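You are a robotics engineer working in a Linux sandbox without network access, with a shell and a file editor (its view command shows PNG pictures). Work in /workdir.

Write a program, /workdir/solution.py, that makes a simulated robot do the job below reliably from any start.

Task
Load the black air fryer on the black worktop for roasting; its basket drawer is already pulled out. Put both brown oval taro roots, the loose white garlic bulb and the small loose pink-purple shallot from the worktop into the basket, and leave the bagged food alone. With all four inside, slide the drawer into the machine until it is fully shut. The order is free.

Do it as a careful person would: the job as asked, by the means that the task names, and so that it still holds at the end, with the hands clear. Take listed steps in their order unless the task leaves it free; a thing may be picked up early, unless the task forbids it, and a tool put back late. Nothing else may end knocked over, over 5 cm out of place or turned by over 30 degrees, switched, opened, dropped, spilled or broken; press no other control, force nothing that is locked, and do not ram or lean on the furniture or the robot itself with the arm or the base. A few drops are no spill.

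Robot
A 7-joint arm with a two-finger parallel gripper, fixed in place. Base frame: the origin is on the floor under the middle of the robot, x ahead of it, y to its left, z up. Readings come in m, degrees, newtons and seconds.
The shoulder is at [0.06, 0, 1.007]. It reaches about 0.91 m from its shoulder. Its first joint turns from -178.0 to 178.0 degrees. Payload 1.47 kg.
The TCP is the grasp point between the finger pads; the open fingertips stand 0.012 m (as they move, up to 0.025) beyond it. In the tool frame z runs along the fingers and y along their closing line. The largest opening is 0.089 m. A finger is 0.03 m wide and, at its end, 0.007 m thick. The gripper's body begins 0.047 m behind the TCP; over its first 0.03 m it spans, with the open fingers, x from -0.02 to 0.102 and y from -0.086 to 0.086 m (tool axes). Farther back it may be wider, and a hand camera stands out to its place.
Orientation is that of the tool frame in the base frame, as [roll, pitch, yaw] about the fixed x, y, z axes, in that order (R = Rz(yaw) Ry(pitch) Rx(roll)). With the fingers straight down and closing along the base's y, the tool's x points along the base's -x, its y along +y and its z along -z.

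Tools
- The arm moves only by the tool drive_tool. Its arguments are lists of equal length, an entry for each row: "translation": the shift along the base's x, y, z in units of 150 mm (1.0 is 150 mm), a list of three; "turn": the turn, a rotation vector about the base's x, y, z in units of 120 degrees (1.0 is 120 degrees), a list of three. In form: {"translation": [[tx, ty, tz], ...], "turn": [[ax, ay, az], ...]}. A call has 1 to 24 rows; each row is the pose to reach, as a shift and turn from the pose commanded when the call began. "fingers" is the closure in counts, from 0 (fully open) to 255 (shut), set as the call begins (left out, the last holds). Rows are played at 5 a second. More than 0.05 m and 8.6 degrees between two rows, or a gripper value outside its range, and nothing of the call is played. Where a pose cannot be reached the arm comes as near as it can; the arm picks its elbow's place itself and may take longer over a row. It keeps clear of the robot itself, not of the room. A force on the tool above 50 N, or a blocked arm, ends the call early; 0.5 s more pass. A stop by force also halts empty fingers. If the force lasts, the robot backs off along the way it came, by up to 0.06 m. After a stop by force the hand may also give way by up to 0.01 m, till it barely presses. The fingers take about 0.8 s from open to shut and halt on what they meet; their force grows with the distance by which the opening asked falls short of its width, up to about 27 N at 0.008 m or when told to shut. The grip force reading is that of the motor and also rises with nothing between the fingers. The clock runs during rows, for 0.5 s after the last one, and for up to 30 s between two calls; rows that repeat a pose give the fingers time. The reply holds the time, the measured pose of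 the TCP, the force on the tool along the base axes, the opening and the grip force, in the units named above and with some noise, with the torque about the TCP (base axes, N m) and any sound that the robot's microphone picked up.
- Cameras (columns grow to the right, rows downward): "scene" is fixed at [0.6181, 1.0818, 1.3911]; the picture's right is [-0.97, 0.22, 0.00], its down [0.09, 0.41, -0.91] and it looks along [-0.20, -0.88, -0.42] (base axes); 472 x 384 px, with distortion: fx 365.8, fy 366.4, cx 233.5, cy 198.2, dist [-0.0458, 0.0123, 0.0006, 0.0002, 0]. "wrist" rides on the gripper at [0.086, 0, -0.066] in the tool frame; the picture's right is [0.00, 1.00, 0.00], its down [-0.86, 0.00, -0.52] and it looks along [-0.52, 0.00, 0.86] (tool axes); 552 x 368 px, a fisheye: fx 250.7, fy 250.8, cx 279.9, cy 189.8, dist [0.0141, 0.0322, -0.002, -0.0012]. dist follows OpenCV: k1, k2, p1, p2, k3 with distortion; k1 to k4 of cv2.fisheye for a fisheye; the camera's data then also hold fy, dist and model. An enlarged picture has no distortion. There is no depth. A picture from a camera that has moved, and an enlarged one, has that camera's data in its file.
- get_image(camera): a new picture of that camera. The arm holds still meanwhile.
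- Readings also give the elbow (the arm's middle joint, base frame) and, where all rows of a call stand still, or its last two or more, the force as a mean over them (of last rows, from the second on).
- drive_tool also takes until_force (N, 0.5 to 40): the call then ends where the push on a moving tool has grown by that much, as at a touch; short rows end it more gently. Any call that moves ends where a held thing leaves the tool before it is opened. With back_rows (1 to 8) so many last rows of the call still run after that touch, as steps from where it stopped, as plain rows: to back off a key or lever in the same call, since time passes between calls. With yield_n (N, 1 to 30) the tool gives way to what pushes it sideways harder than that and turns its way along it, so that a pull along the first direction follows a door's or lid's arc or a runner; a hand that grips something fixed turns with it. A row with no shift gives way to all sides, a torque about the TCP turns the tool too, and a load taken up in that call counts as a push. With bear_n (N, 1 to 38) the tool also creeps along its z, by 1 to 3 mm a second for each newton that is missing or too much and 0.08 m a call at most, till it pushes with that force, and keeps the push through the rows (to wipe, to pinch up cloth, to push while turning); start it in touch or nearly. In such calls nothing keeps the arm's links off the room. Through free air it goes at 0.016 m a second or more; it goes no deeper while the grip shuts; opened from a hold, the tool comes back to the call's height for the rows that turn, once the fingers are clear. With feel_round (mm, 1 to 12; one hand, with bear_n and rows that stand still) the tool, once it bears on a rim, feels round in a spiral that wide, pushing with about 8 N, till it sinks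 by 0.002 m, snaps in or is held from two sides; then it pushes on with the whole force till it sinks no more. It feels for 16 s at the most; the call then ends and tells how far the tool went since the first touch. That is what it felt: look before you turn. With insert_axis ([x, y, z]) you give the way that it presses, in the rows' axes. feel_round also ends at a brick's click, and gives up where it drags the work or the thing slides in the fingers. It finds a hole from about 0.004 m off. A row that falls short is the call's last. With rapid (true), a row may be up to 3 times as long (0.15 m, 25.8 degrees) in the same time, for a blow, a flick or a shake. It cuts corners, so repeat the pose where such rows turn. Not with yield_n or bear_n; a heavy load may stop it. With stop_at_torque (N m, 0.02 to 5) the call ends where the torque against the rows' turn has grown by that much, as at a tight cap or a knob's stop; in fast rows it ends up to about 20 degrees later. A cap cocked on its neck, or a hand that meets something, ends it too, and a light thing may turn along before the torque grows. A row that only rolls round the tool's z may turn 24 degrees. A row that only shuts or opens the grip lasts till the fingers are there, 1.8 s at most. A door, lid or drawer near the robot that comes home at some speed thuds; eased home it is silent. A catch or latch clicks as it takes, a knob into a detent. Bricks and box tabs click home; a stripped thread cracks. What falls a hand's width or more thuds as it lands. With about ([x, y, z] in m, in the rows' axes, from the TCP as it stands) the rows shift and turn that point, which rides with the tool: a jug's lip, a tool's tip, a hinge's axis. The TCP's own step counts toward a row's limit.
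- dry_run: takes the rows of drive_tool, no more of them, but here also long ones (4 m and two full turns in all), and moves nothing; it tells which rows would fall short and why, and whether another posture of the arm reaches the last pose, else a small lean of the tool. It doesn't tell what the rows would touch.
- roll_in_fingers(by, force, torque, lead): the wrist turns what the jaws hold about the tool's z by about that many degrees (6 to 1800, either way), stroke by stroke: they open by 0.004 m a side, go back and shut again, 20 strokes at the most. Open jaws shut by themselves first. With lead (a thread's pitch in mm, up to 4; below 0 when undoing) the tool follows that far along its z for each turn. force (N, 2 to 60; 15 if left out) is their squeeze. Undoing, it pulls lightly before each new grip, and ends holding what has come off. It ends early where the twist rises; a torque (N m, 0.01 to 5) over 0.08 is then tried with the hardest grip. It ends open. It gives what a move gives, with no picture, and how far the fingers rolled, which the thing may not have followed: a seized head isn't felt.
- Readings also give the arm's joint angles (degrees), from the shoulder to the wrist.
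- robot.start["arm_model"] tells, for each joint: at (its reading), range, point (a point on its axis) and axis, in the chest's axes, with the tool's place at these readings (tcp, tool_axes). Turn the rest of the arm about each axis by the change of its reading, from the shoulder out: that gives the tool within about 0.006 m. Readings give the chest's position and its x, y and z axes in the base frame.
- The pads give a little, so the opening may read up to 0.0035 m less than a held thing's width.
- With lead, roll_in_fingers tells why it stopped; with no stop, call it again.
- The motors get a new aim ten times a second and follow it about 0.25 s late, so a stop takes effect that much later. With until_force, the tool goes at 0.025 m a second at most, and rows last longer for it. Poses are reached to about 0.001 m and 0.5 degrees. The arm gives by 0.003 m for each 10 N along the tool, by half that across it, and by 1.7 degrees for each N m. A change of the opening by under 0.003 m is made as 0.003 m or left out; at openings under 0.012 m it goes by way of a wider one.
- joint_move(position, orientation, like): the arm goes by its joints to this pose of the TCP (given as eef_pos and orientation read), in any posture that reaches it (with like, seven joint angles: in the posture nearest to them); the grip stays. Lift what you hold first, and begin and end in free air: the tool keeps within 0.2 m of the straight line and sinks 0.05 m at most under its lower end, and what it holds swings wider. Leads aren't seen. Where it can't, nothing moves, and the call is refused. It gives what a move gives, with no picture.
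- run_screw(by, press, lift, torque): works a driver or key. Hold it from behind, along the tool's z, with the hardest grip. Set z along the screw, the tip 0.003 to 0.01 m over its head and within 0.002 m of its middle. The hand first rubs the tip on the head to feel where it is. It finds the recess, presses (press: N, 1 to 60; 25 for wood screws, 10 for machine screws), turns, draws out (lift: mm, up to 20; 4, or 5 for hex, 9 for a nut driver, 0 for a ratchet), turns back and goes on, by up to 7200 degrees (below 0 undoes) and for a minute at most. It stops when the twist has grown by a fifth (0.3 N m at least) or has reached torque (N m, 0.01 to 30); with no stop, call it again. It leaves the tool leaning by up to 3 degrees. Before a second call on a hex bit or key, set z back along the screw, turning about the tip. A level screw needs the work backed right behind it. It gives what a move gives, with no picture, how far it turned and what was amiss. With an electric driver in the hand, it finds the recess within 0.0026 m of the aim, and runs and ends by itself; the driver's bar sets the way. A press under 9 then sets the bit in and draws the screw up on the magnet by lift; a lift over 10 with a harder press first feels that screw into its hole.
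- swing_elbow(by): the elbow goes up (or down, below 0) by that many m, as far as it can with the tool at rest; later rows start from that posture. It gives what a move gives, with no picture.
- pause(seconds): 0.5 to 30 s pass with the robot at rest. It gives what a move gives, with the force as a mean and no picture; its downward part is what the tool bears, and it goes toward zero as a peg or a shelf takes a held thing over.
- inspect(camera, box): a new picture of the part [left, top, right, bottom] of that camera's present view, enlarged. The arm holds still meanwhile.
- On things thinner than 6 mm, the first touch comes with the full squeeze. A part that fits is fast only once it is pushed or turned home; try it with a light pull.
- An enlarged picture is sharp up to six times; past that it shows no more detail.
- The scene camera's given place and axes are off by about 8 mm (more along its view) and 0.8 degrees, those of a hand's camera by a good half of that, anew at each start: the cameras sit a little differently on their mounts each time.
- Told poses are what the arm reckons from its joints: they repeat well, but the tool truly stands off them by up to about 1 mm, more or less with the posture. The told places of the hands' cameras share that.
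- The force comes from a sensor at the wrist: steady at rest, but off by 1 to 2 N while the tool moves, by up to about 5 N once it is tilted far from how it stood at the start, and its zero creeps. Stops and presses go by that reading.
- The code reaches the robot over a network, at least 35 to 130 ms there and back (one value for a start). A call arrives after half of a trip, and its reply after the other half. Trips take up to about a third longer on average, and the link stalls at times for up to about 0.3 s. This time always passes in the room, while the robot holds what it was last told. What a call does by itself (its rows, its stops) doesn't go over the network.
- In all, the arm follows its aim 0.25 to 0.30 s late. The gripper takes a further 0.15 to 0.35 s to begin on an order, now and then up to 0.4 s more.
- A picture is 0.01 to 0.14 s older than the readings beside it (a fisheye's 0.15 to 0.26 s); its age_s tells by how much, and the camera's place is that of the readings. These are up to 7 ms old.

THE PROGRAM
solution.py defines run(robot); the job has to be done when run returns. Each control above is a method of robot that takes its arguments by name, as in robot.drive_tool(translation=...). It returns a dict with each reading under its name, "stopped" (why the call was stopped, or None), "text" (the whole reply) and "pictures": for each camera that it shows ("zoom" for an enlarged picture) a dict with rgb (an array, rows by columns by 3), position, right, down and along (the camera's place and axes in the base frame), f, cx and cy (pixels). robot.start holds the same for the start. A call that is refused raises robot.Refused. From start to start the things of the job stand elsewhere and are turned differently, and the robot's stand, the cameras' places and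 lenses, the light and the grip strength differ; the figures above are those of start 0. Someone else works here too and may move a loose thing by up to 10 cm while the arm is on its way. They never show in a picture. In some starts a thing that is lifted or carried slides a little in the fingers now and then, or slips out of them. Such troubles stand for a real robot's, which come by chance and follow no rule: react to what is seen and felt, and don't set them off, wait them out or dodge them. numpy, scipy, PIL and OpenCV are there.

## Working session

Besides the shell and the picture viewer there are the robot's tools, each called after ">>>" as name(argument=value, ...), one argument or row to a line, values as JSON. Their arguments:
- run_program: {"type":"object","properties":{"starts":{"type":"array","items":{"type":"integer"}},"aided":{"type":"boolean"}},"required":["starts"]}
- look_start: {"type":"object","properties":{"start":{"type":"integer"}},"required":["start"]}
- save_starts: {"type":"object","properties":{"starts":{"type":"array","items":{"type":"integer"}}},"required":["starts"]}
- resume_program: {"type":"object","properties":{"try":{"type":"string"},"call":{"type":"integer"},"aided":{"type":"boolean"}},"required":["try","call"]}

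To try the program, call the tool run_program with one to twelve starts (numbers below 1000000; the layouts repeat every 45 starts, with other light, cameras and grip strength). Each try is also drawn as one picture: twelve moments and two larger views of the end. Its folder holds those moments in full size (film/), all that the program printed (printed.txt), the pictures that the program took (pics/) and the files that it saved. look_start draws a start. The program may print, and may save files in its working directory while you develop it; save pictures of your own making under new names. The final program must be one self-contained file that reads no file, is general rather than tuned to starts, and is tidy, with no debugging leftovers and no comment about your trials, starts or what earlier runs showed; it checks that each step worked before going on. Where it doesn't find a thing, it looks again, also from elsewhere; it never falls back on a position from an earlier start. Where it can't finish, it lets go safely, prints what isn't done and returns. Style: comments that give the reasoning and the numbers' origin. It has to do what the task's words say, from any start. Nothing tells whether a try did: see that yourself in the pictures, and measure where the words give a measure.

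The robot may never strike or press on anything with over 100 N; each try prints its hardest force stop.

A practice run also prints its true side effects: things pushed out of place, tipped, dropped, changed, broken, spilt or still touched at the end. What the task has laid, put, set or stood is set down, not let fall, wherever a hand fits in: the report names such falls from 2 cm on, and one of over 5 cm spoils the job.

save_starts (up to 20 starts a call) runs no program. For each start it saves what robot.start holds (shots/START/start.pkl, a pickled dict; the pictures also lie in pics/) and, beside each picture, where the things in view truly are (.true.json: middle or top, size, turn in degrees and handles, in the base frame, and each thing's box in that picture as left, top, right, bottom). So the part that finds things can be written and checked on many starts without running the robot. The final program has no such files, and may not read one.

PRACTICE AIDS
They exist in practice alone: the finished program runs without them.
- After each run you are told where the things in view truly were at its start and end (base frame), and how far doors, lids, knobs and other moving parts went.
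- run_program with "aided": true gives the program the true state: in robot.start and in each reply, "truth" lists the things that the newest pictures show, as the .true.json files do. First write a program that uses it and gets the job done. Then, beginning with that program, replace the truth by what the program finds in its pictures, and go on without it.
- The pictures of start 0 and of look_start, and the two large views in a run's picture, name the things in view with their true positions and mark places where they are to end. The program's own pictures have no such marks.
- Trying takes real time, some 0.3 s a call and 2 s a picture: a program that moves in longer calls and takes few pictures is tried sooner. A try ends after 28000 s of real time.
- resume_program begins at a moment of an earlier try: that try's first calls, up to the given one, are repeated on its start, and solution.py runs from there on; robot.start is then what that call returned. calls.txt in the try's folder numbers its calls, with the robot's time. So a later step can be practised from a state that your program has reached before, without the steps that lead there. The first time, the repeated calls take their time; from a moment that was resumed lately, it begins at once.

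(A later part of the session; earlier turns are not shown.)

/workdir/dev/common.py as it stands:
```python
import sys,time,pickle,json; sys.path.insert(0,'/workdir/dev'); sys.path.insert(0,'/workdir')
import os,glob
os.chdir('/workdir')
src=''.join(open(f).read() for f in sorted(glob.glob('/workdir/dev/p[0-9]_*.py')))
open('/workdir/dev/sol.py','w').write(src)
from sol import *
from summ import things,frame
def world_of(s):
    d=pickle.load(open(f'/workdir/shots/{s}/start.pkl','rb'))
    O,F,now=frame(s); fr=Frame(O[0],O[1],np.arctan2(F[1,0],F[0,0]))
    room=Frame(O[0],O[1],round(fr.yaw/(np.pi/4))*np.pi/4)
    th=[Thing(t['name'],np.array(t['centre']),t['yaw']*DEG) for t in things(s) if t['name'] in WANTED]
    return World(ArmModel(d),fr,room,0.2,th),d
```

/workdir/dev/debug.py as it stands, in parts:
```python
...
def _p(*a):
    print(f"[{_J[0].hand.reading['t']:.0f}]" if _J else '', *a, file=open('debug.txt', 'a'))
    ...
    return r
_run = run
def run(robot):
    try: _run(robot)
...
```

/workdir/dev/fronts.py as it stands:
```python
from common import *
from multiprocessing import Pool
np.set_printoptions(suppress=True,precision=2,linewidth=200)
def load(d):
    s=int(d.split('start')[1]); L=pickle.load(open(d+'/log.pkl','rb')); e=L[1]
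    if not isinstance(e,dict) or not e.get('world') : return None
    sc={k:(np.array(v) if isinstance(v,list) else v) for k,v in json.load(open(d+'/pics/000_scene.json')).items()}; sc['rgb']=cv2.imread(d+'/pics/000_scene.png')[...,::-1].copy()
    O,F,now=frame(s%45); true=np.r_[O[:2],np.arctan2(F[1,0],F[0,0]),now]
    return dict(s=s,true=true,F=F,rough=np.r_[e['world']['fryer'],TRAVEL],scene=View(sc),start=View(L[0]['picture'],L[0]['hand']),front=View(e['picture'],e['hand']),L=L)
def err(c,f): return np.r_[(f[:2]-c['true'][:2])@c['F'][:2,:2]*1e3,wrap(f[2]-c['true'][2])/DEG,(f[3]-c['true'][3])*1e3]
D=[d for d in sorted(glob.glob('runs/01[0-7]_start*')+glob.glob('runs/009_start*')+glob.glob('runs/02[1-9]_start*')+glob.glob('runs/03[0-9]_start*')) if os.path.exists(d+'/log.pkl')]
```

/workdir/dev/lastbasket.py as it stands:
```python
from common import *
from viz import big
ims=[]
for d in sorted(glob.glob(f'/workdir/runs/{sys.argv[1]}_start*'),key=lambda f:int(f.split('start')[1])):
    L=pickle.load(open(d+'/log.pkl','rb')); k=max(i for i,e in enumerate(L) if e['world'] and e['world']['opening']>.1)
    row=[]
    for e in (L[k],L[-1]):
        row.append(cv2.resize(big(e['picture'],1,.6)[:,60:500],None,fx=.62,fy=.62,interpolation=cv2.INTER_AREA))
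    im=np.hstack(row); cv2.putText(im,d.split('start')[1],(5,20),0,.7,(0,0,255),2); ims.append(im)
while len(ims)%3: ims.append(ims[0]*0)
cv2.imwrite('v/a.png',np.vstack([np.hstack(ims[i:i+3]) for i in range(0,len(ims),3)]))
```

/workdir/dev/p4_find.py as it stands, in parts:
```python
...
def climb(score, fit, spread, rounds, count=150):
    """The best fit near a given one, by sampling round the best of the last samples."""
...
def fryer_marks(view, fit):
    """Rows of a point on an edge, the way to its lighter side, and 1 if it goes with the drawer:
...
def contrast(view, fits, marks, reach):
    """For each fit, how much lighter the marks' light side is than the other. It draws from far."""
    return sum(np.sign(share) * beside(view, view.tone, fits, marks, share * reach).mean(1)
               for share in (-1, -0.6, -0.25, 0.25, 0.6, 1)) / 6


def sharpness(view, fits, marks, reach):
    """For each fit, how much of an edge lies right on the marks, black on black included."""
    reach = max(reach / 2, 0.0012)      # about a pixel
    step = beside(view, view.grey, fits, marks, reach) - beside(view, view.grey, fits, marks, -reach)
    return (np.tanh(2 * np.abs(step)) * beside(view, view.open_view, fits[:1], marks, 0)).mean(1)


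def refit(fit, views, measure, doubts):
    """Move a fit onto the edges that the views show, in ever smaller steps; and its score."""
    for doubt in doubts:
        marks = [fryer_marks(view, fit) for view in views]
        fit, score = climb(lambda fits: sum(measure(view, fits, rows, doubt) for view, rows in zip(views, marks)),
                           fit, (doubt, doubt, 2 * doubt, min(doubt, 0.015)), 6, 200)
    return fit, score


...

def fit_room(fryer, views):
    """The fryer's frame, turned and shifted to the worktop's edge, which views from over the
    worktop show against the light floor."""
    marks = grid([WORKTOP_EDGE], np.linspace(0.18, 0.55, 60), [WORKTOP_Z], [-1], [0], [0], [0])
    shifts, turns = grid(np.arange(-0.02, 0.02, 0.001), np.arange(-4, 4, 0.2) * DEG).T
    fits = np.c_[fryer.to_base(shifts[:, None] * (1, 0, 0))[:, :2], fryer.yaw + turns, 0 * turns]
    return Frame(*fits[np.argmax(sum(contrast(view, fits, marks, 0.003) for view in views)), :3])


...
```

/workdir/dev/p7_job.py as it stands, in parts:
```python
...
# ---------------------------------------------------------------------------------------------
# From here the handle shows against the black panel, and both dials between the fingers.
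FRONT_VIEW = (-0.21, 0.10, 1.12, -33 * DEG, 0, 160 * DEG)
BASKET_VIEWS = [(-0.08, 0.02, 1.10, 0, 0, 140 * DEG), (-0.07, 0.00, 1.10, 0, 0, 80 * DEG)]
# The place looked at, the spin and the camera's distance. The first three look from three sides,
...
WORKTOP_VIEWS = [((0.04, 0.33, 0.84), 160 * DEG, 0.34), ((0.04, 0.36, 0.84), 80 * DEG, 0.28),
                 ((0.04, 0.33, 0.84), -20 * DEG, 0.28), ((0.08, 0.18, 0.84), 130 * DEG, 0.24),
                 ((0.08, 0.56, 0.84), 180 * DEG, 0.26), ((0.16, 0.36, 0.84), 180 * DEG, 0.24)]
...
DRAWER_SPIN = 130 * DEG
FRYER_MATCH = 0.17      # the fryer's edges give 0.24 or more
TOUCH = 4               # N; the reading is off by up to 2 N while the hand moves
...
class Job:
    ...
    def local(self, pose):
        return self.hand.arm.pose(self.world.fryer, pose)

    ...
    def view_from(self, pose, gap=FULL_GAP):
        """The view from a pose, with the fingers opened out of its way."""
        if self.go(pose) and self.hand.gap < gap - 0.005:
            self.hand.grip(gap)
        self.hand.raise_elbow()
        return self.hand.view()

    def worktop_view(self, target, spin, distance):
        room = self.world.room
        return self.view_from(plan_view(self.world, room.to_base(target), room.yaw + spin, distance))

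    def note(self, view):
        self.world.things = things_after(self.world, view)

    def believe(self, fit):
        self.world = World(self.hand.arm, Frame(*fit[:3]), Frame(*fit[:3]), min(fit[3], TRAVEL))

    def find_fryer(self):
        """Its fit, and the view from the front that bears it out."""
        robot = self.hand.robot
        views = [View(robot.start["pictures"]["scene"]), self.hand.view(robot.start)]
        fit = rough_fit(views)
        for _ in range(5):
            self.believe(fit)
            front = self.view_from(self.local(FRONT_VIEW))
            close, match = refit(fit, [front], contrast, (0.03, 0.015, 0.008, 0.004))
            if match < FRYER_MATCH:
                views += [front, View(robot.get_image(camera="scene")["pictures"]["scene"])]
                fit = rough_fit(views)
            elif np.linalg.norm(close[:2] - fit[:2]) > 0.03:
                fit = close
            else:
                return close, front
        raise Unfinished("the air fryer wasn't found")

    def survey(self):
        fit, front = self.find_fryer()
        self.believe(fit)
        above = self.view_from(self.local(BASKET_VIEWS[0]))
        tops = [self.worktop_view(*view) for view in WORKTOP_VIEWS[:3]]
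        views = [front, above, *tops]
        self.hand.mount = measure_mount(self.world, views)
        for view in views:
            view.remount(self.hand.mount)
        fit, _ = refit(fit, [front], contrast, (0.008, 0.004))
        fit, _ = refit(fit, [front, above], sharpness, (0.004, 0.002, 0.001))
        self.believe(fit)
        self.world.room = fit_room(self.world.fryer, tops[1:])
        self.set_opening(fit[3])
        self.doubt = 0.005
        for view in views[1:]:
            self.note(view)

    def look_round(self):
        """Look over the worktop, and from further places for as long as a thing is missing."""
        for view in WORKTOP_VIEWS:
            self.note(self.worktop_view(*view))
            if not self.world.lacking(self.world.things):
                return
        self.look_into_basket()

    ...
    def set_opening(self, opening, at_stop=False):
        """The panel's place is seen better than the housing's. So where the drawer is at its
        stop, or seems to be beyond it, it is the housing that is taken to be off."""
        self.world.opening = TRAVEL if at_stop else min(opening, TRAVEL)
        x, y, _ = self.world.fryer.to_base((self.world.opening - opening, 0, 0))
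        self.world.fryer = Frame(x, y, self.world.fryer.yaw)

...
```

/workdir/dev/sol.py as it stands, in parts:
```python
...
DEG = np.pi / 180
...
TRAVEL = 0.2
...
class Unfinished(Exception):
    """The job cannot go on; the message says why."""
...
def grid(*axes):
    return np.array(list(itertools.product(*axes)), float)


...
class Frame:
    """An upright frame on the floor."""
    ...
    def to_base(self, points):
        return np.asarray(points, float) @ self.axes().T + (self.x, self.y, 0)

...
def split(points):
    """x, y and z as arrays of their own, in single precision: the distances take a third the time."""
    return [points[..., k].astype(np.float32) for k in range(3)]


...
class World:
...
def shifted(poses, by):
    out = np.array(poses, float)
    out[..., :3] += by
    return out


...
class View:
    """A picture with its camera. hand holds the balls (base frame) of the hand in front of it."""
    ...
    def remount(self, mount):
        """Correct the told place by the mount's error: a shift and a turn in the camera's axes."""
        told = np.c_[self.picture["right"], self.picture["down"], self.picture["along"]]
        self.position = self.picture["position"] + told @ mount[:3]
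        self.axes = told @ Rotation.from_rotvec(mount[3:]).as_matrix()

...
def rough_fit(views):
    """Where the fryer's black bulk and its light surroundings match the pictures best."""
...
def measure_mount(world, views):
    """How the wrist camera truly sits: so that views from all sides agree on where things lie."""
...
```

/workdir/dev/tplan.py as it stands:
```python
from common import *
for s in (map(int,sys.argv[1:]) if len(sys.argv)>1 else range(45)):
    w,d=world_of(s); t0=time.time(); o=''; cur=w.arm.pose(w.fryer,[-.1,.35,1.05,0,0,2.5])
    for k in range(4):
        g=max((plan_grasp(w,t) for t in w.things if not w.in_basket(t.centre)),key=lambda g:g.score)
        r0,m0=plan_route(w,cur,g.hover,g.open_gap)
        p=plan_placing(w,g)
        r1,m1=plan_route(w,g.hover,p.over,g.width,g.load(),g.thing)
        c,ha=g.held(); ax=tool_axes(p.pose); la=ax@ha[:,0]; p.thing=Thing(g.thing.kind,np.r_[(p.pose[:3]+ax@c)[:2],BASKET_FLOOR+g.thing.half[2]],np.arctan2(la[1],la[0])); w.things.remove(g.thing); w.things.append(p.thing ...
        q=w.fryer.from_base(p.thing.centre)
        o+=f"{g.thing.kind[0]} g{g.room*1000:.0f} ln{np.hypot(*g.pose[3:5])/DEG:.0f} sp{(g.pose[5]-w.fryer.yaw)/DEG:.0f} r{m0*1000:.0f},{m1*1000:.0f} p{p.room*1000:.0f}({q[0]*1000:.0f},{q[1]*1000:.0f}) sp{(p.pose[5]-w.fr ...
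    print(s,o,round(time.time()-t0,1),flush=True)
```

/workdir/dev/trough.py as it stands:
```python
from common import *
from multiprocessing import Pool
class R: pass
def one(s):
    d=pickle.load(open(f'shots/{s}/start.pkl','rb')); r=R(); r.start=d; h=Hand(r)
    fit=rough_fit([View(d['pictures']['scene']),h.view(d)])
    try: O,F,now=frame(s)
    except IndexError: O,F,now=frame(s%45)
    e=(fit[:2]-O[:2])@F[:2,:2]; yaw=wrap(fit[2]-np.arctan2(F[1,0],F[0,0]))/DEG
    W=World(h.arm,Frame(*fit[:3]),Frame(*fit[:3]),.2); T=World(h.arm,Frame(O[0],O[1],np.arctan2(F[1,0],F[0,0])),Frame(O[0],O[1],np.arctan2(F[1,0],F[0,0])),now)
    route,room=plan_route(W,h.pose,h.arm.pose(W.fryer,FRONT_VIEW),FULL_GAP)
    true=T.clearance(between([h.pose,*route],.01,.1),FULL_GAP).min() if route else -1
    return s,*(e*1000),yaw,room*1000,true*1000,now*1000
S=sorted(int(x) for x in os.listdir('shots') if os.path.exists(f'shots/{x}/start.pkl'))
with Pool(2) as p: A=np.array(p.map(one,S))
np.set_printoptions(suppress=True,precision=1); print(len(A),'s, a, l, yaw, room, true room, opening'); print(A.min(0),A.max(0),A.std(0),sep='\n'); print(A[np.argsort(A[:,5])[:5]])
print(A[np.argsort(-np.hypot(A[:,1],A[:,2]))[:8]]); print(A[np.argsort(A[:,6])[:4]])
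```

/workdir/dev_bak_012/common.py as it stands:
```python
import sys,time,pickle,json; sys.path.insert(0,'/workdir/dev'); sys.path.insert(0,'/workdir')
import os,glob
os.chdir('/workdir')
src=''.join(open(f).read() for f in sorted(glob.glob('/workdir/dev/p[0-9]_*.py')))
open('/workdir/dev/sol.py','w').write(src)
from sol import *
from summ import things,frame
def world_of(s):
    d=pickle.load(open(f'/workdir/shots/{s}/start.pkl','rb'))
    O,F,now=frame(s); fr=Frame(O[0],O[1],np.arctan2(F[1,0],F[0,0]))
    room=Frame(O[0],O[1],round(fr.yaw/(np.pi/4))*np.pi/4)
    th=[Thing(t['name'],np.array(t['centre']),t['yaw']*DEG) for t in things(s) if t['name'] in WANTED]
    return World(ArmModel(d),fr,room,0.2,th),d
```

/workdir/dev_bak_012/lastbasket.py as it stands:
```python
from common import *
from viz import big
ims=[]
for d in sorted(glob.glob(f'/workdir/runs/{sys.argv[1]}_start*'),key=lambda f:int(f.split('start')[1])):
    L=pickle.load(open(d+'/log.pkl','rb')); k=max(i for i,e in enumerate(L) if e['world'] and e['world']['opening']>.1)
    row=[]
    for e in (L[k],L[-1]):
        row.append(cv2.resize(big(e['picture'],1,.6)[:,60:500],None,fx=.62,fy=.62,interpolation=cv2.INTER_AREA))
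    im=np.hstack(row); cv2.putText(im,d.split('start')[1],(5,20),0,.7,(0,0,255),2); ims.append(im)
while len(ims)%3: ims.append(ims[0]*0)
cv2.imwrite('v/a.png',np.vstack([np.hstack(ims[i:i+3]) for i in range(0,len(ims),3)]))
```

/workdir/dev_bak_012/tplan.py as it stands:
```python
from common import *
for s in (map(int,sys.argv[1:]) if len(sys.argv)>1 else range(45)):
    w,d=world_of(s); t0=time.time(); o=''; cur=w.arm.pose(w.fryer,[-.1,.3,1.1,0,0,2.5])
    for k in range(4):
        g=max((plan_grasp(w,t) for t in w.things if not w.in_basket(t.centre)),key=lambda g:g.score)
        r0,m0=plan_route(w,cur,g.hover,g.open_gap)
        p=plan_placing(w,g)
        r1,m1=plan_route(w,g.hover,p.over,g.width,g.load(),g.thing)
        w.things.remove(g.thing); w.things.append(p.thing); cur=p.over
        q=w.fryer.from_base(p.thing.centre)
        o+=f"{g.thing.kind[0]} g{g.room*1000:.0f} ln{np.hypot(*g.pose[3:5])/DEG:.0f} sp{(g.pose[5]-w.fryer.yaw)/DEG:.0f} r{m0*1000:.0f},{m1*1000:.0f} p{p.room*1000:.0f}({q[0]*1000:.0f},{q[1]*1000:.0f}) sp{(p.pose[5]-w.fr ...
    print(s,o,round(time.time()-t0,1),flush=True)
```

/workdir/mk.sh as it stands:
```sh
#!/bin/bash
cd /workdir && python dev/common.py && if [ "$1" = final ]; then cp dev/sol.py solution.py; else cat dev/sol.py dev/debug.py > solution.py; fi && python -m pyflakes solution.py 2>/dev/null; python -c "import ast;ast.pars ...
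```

```bash
cd /workdir; export OMP_NUM_THREADS=1; python - <<'E'
p='dev/p4_find.py'; s=open(p).read()
old=s[s.index('def refit('):s.index('def fit_room(')]
new='''def edges(view, fits, marks, reach):
    """Both together, because a sheen on the black panel misleads the one and clutter the other."""
    return contrast(view, fits, marks, reach) + sharpness(view, fits, marks, reach)


def judge(views, measure, near, reach):
    """A score for fits near a given one: the mean of a measure over the views."""
    marks = [fryer_marks(view, near) for view in views]
    return lambda fits: np.mean([measure(view, fits, rows, reach) for view, rows in zip(views, marks)], axis=0)


def refit(fit, views, measure, doubts):
    """Move a fit onto the edges that the views show, in ever smaller steps; and its score."""
    for doubt in doubts:
        fit, score = climb(judge(views, measure, fit, doubt), fit, (doubt, doubt, 2 * doubt, doubt), 6, 200)
    return fit, score


def close_fit(rough, views):
    """The fit that views from close by bear out best, and its score. A rough fit may be off by
    0.09 and 11 degrees, which is more than edges draw from, so all of that range is tried."""
    step, seeds = 0.015, []
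    a, turn, opening = grid(np.arange(-6, 7) * step, np.arange(-4, 5) * 4 * DEG, TRAVEL - np.arange(4) * 2 * step).T
    for left in np.arange(-8, 9) * step:        # the outline changes from side to side
        fits = np.c_[Frame(*rough[:3]).to_base(np.c_[a, left + 0 * a, 0 * a])[:, :2], rough[2] + turn, opening]
        scores = judge(views, edges, fits.mean(0), step)(fits)
        seeds.append((fits[np.argmax(scores)], scores.max()))
    seeds = sorted(seeds, key=lambda seed: -seed[1])[:4]
    return max((refit(fit, views, edges, (step, 0.008, 0.004)) for fit, _ in seeds), key=lambda found: found[1])


'''
s=s.replace(old,new); open(p,'w').write(s)
E
cat > dev/tv3.py <<'E'
from fronts import *
def vw(L,k): return View(L[k]['picture'],L[k]['hand'])
def one(d):
    c=load(d); s=c['s']; vs=[vw(c['L'],2),c['front']]
    if s==1026: c['true']=c['true']+(-.0005,.0015,0,.0054)
    f,m=close_fit(c['rough'],vs); out=[s,m]
    r=np.random.default_rng(s); wrong=[]
    for da,dl,dy in ((0,.3,0),(0,-.3,0),(0,0,45),(.2,0,0),(0,.1,-40),(-.2,0,0)):
        g=c['true']+np.r_[c['F'][:2,:2]@(da,dl),dy*DEG,0]; wrong.append(close_fit(g,vs)[1])
    print(s,round(m,2),err(c,f),'wrong',np.array(wrong),flush=True)
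    old=[x for x in sorted(glob.glob(f'runs/01[0-7]_start{s}')) if len(pickle.load(open(x+'/log.pkl','rb')))>8]
    if not old: return None
    L=pickle.load(open(old[-1]+'/log.pkl','rb')); k=next(i for i,e in enumerate(L) if i and e['pose'][2]<1.11 and abs(e['pose'][3:5]).max()<.02)
    above,*tops=[vw(L,i) for i in range(k,k+4)]
    W=World(None,Frame(*f[:3]),Frame(*f[:3]),min(f[3],TRAVEL)); allv=[*vs,above,*tops]; mount=measure_mount(W,allv)
    for v in allv: v.remount(mount)
    res=[]
    g,_=refit(f,[vs[1]],contrast,(.008,.004)); g,_=refit(g,[vs[1],above],sharpness,(.004,.002,.001)); res.append(g)
    g0,_=refit(f,vs,edges,(.008,.004)); res.append(g0)
    g,_=refit(g0,[*vs,above],sharpness,(.004,.002,.001)); res.append(g)
    g,_=refit(f,[*vs,above],edges,(.008,.004,.002,.001)); res.append(g)
    g,_=refit(f,[*vs,above],edges,(.008,.004)); g,_=refit(g,[*vs,above],sharpness,(.002,.001)); res.append(g)
    return [np.r_[e,e[0]-e[3]] for e in (err(c,g) for g in res)]
with Pool(2) as p: A=np.array([r for r in p.map(one,sorted(glob.glob('runs/021_start*'))) if r])
print(len(A),'a l yaw open panel'); print(A.mean(0),A.std(0),np.abs(A).max(0),sep='\n')
E
timeout 570 python dev/tv3.py
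```

```text
1036 0.66 [-4.44 -2.93 -0.29  0.62] wrong [0.29 0.29 0.39 0.29 0.39 0.4 ]
1 0.76 [ 4.16 -4.42 -0.34  2.62] wrong [0.32 0.3  0.44 0.29 0.38 0.37]
1026 0.76 [ 4.04 -2.27  0.33  4.97] wrong [0.38 0.34 0.63 0.31 0.3  0.2 ]
1037 0.66 [ 1.68  2.78 -0.11 10.22] wrong [0.34 0.32 0.48 0.29 0.4  0.21]
1039 0.63 [3.43 0.45 0.29 9.66] wrong [0.38 0.26 0.42 0.27 0.33 0.55]
119 0.81 [-5.22  3.95  0.11  4.03] wrong [0.46 0.38 0.37 0.3  0.31 0.72]
106 0.8 [ 8.61 -8.75  1.2   1.47] wrong [0.39 0.27 0.34 0.29 0.35 0.43]
153 0.64 [-9.43  3.35 -0.16 -7.88] wrong [0.43 0.26 0.3  0.29 0.31 0.22]
16 0.75 [-0.79  8.65  2.38 -3.83] wrong [0.32 0.26 0.32 0.26 0.75 0.55]
36 0.74 [-0.48  6.23  0.5   1.3 ] wrong [0.42 0.42 0.41 0.33 0.31 0.19]
161 0.72 [-1.34  1.98 -0.23 -1.07] wrong [0.36 0.29 0.37 0.26 0.27 0.62]
94 0.79 [ 2.2  -0.68  0.21 -1.88] wrong [0.35 0.34 0.37 0.26 0.34 0.69]
8 a l yaw open panel
[[-2.56  0.9   0.39 -1.67 -0.89]
 [ 2.36  0.01  0.21  2.88 -0.52]
 [ 1.95  0.17  0.04  1.97 -0.02]
 [ 1.34  0.22  0.15  1.67 -0.33]
 [ 2.01  0.18 -0.09  2.16 -0.14]]
[[3.23 1.51 0.66 4.26 2.4 ]
 [2.39 1.79 0.56 1.26 2.04]
 [2.21 1.45 0.33 1.6  1.53]
 [1.75 1.45 0.34 2.44 1.92]
 [2.21 1.41 0.35 1.91 1.6 ]]
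[[6.69 3.05 1.55 8.89 3.95]
 [5.59 3.68 1.36 5.45 4.47]
 [5.38 2.91 0.63 5.12 3.73]
 [3.87 2.51 0.63 7.23 3.77]
 [5.07 2.73 0.62 5.49 3.73]]
```

```bash
cd /workdir; export OMP_NUM_THREADS=1; python - <<'E'
p='dev/p7_job.py'; s=open(p).read()
s=s.replace('''# From here the handle shows against the black panel, and both dials between the fingers.
FRONT_VIEW = (-0.21, 0.10, 1.12, -33 * DEG, 0, 160 * DEG)
''','''# Both show panel, handle and dials. The high one tells how far off the dials are; from the front
# the handle shows against the black panel.
HIGH_VIEW = (-0.14, 0.06, 1.24, -10 * DEG, 0, 160 * DEG)
FRONT_VIEW = (-0.21, 0.10, 1.12, -33 * DEG, 0, 160 * DEG)
''')
s=s.replace("FRYER_MATCH = 0.17      # the fryer's edges give 0.24 or more","FRYER_MATCH = 0.45      # the fryer's edges give about 0.7, other things' about 0.35")
old=s[s.index('    def find_fryer(self):'):s.index('    def look_round(self):')]
new='''    def find_fryer(self):
        """Its fit, and the views from close by that bear it out."""
        robot = self.hand.robot
        seen = [View(robot.start["pictures"]["scene"]), self.hand.view(robot.start)]
        fit = rough_fit(seen)
        for aside in (0, 0, 0.06, -0.04, 0.10):
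            self.believe(fit)
            views = [self.view_from(self.local(shifted(pose, (0, aside, 0)))) for pose in (HIGH_VIEW, FRONT_VIEW)]
            close, match = close_fit(fit, views)
            if match < FRYER_MATCH:
                seen += [*views, View(robot.get_image(camera="scene")["pictures"]["scene"])]
                fit = rough_fit(seen)
            elif np.linalg.norm(close[:2] - fit[:2]) > 0.04:
                fit = close     # look again, from the right places
            else:
                return close, views
        raise Unfinished("the air fryer wasn't found")

    def survey(self):
        """Measure the camera's mount, the fryer, the worktop's edge and where the things lie."""
        fit, fronts = self.find_fryer()
        self.believe(fit)
        above = self.view_from(self.local(BASKET_VIEWS[0]))
        tops = [self.worktop_view(*view) for view in WORKTOP_VIEWS[:3]]
        views = [*fronts, above, *tops]
        self.hand.mount = measure_mount(self.world, views)
        for view in views:
            view.remount(self.hand.mount)
        fit, _ = refit(fit, fronts, edges, (0.008, 0.004))
        fit, _ = refit(fit, [*fronts, above], sharpness, (0.004, 0.002, 0.001))
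        self.believe(fit)
        self.world.room = fit_room(self.world.fryer, tops[1:])
        self.set_opening(fit[3])
        self.doubt = 0.005
        for view in (above, *tops):
            self.note(view)

'''
s=s.replace(old,new); open(p,'w').write(s)
p='dev/debug.py'; s=open(p).read()
s=s.replace("_run = run\n","""_close_fit = close_fit
def close_fit(*a):
    r = _close_fit(*a); _p(f'match {r[1]:.2f} off {np.linalg.norm(r[0][:2]-a[0][:2])*1000:.0f}'); return r
_run = run
"""); open(p,'w').write(s)
E
./mk.sh; sed -i 's/h.arm.pose(W.fryer,FRONT_VIEW),FULL_GAP)/h.arm.pose(W.fryer,HIGH_VIEW),FULL_GAP); r2,m2=plan_route(W,route[-1],h.arm.pose(W.fryer,FRONT_VIEW),FULL_GAP); route=route+r2; room=min(room,m2)/' dev/trough.py; timeout 500 python dev/trough.py
```

```text
1410 solution.py
84 s, a, l, yaw, room, true room, opening
[  0.  -63.  -83.  -10.6  18.6  14.4 138.9]
[1039.    35.    49.2    3.6   81.4  126.8  200. ]
[497.9  18.9  24.9   2.4  17.3  19.3  10.5]
[[  40.    12.7   14.3    0.8   26.5   14.4  186.6]
 [  14.     5.     8.5    0.9   21.2   16.   186.5]
 [1030.   -13.4   10.    -0.8   18.6   29.2  181.9]
 [  36.     7.6    0.3    1.4   39.7   33.6  138.9]
 [1027.    -2.9   -1.2   -2.4   33.2   34.4  200. ]]
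[[   1.    20.5  -83.    -0.4   67.2   68.7  200. ]
 [1036.    35.   -75.9    0.4   65.4   54.8  200. ]
 [  16.   -63.    49.2   -8.    81.4  126.8  200. ]
 [1039.    -4.8  -73.    -3.    79.6   81.8  200. ]
 [1037.    16.   -63.6   -1.6   81.4   65.6  200. ]
 [1016.    33.3  -43.5    1.3   81.4   50.2  200. ]
 [1038.   -50.9   19.6   -6.7   25.3   69.9  200. ]
 [  27.     6.6  -52.6   -1.9   81.4   73.1  200. ]]
[[  36.     7.6    0.3    1.4   39.7   33.6  138.9]
 [1026.   -10.3  -13.4    1.9   57.2   66.6  144.3]
 [  31.    -2.   -10.2   -2.    81.4   81.2  176.9]
 [1020.   -12.9  -28.1   -1.1   58.6   58.6  181.4]]
```

```bash
cd /workdir; export OMP_NUM_THREADS=1; (timeout 560 python dev/tplan.py $(seq 0 22) > /tmp/a.txt &  timeout 560 python dev/tplan.py $(seq 23 44) > /tmp/b.txt; wait); cat /tmp/a.txt /tmp/b.txt | python -c "
import sys,re
for l in sys.stdin:
    s=l.split()[0]; o=''
    for m in re.finditer(r'(\w) g(-?\d+) ln(\d+) sp(-?\d+) r(-?\d+),(-?\d+) p(-?\d+)',l):
        k,g,ln,sp,r0,r1,p=m.groups()
        if min(int(g),int(r0),int(r1),int(p))<8 or int(ln)>35: o+=m.group(0)+' | '
    if o: print(s,o)
"; cat /tmp/a.txt /tmp/b.txt | wc -l
```

```text
2 t g17 ln5 sp103 r-18,18 p14 | 
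3 s g7 ln21 sp94 r15,19 p14 | 
9 t g17 ln14 sp91 r20,6 p9 | 
24 t g16 ln25 sp86 r7,11 p11 | 
25 t g16 ln19 sp39 r3,16 p11 | 
31 t g32 ln12 sp137 r5,15 p14 | 
33 s g60 ln10 sp163 r15,13 p7 | 
35 t g48 ln0 sp87 r16,14 p7 | 
36 t g16 ln12 sp110 r25,6 p6 | 
42 t g24 ln11 sp181 r15,7 p9 | 
45
```

```bash
cd /workdir; export OMP_NUM_THREADS=1; python dev/lastbasket.py 017; tail -3 solution.py; rm -rf dev_bak_021; cp -r dev dev_bak_021
```

```text
    try: _run(robot)
    finally:
        _p('end'); _pk.dump(_LOG, open('log.pkl', 'wb'))
```

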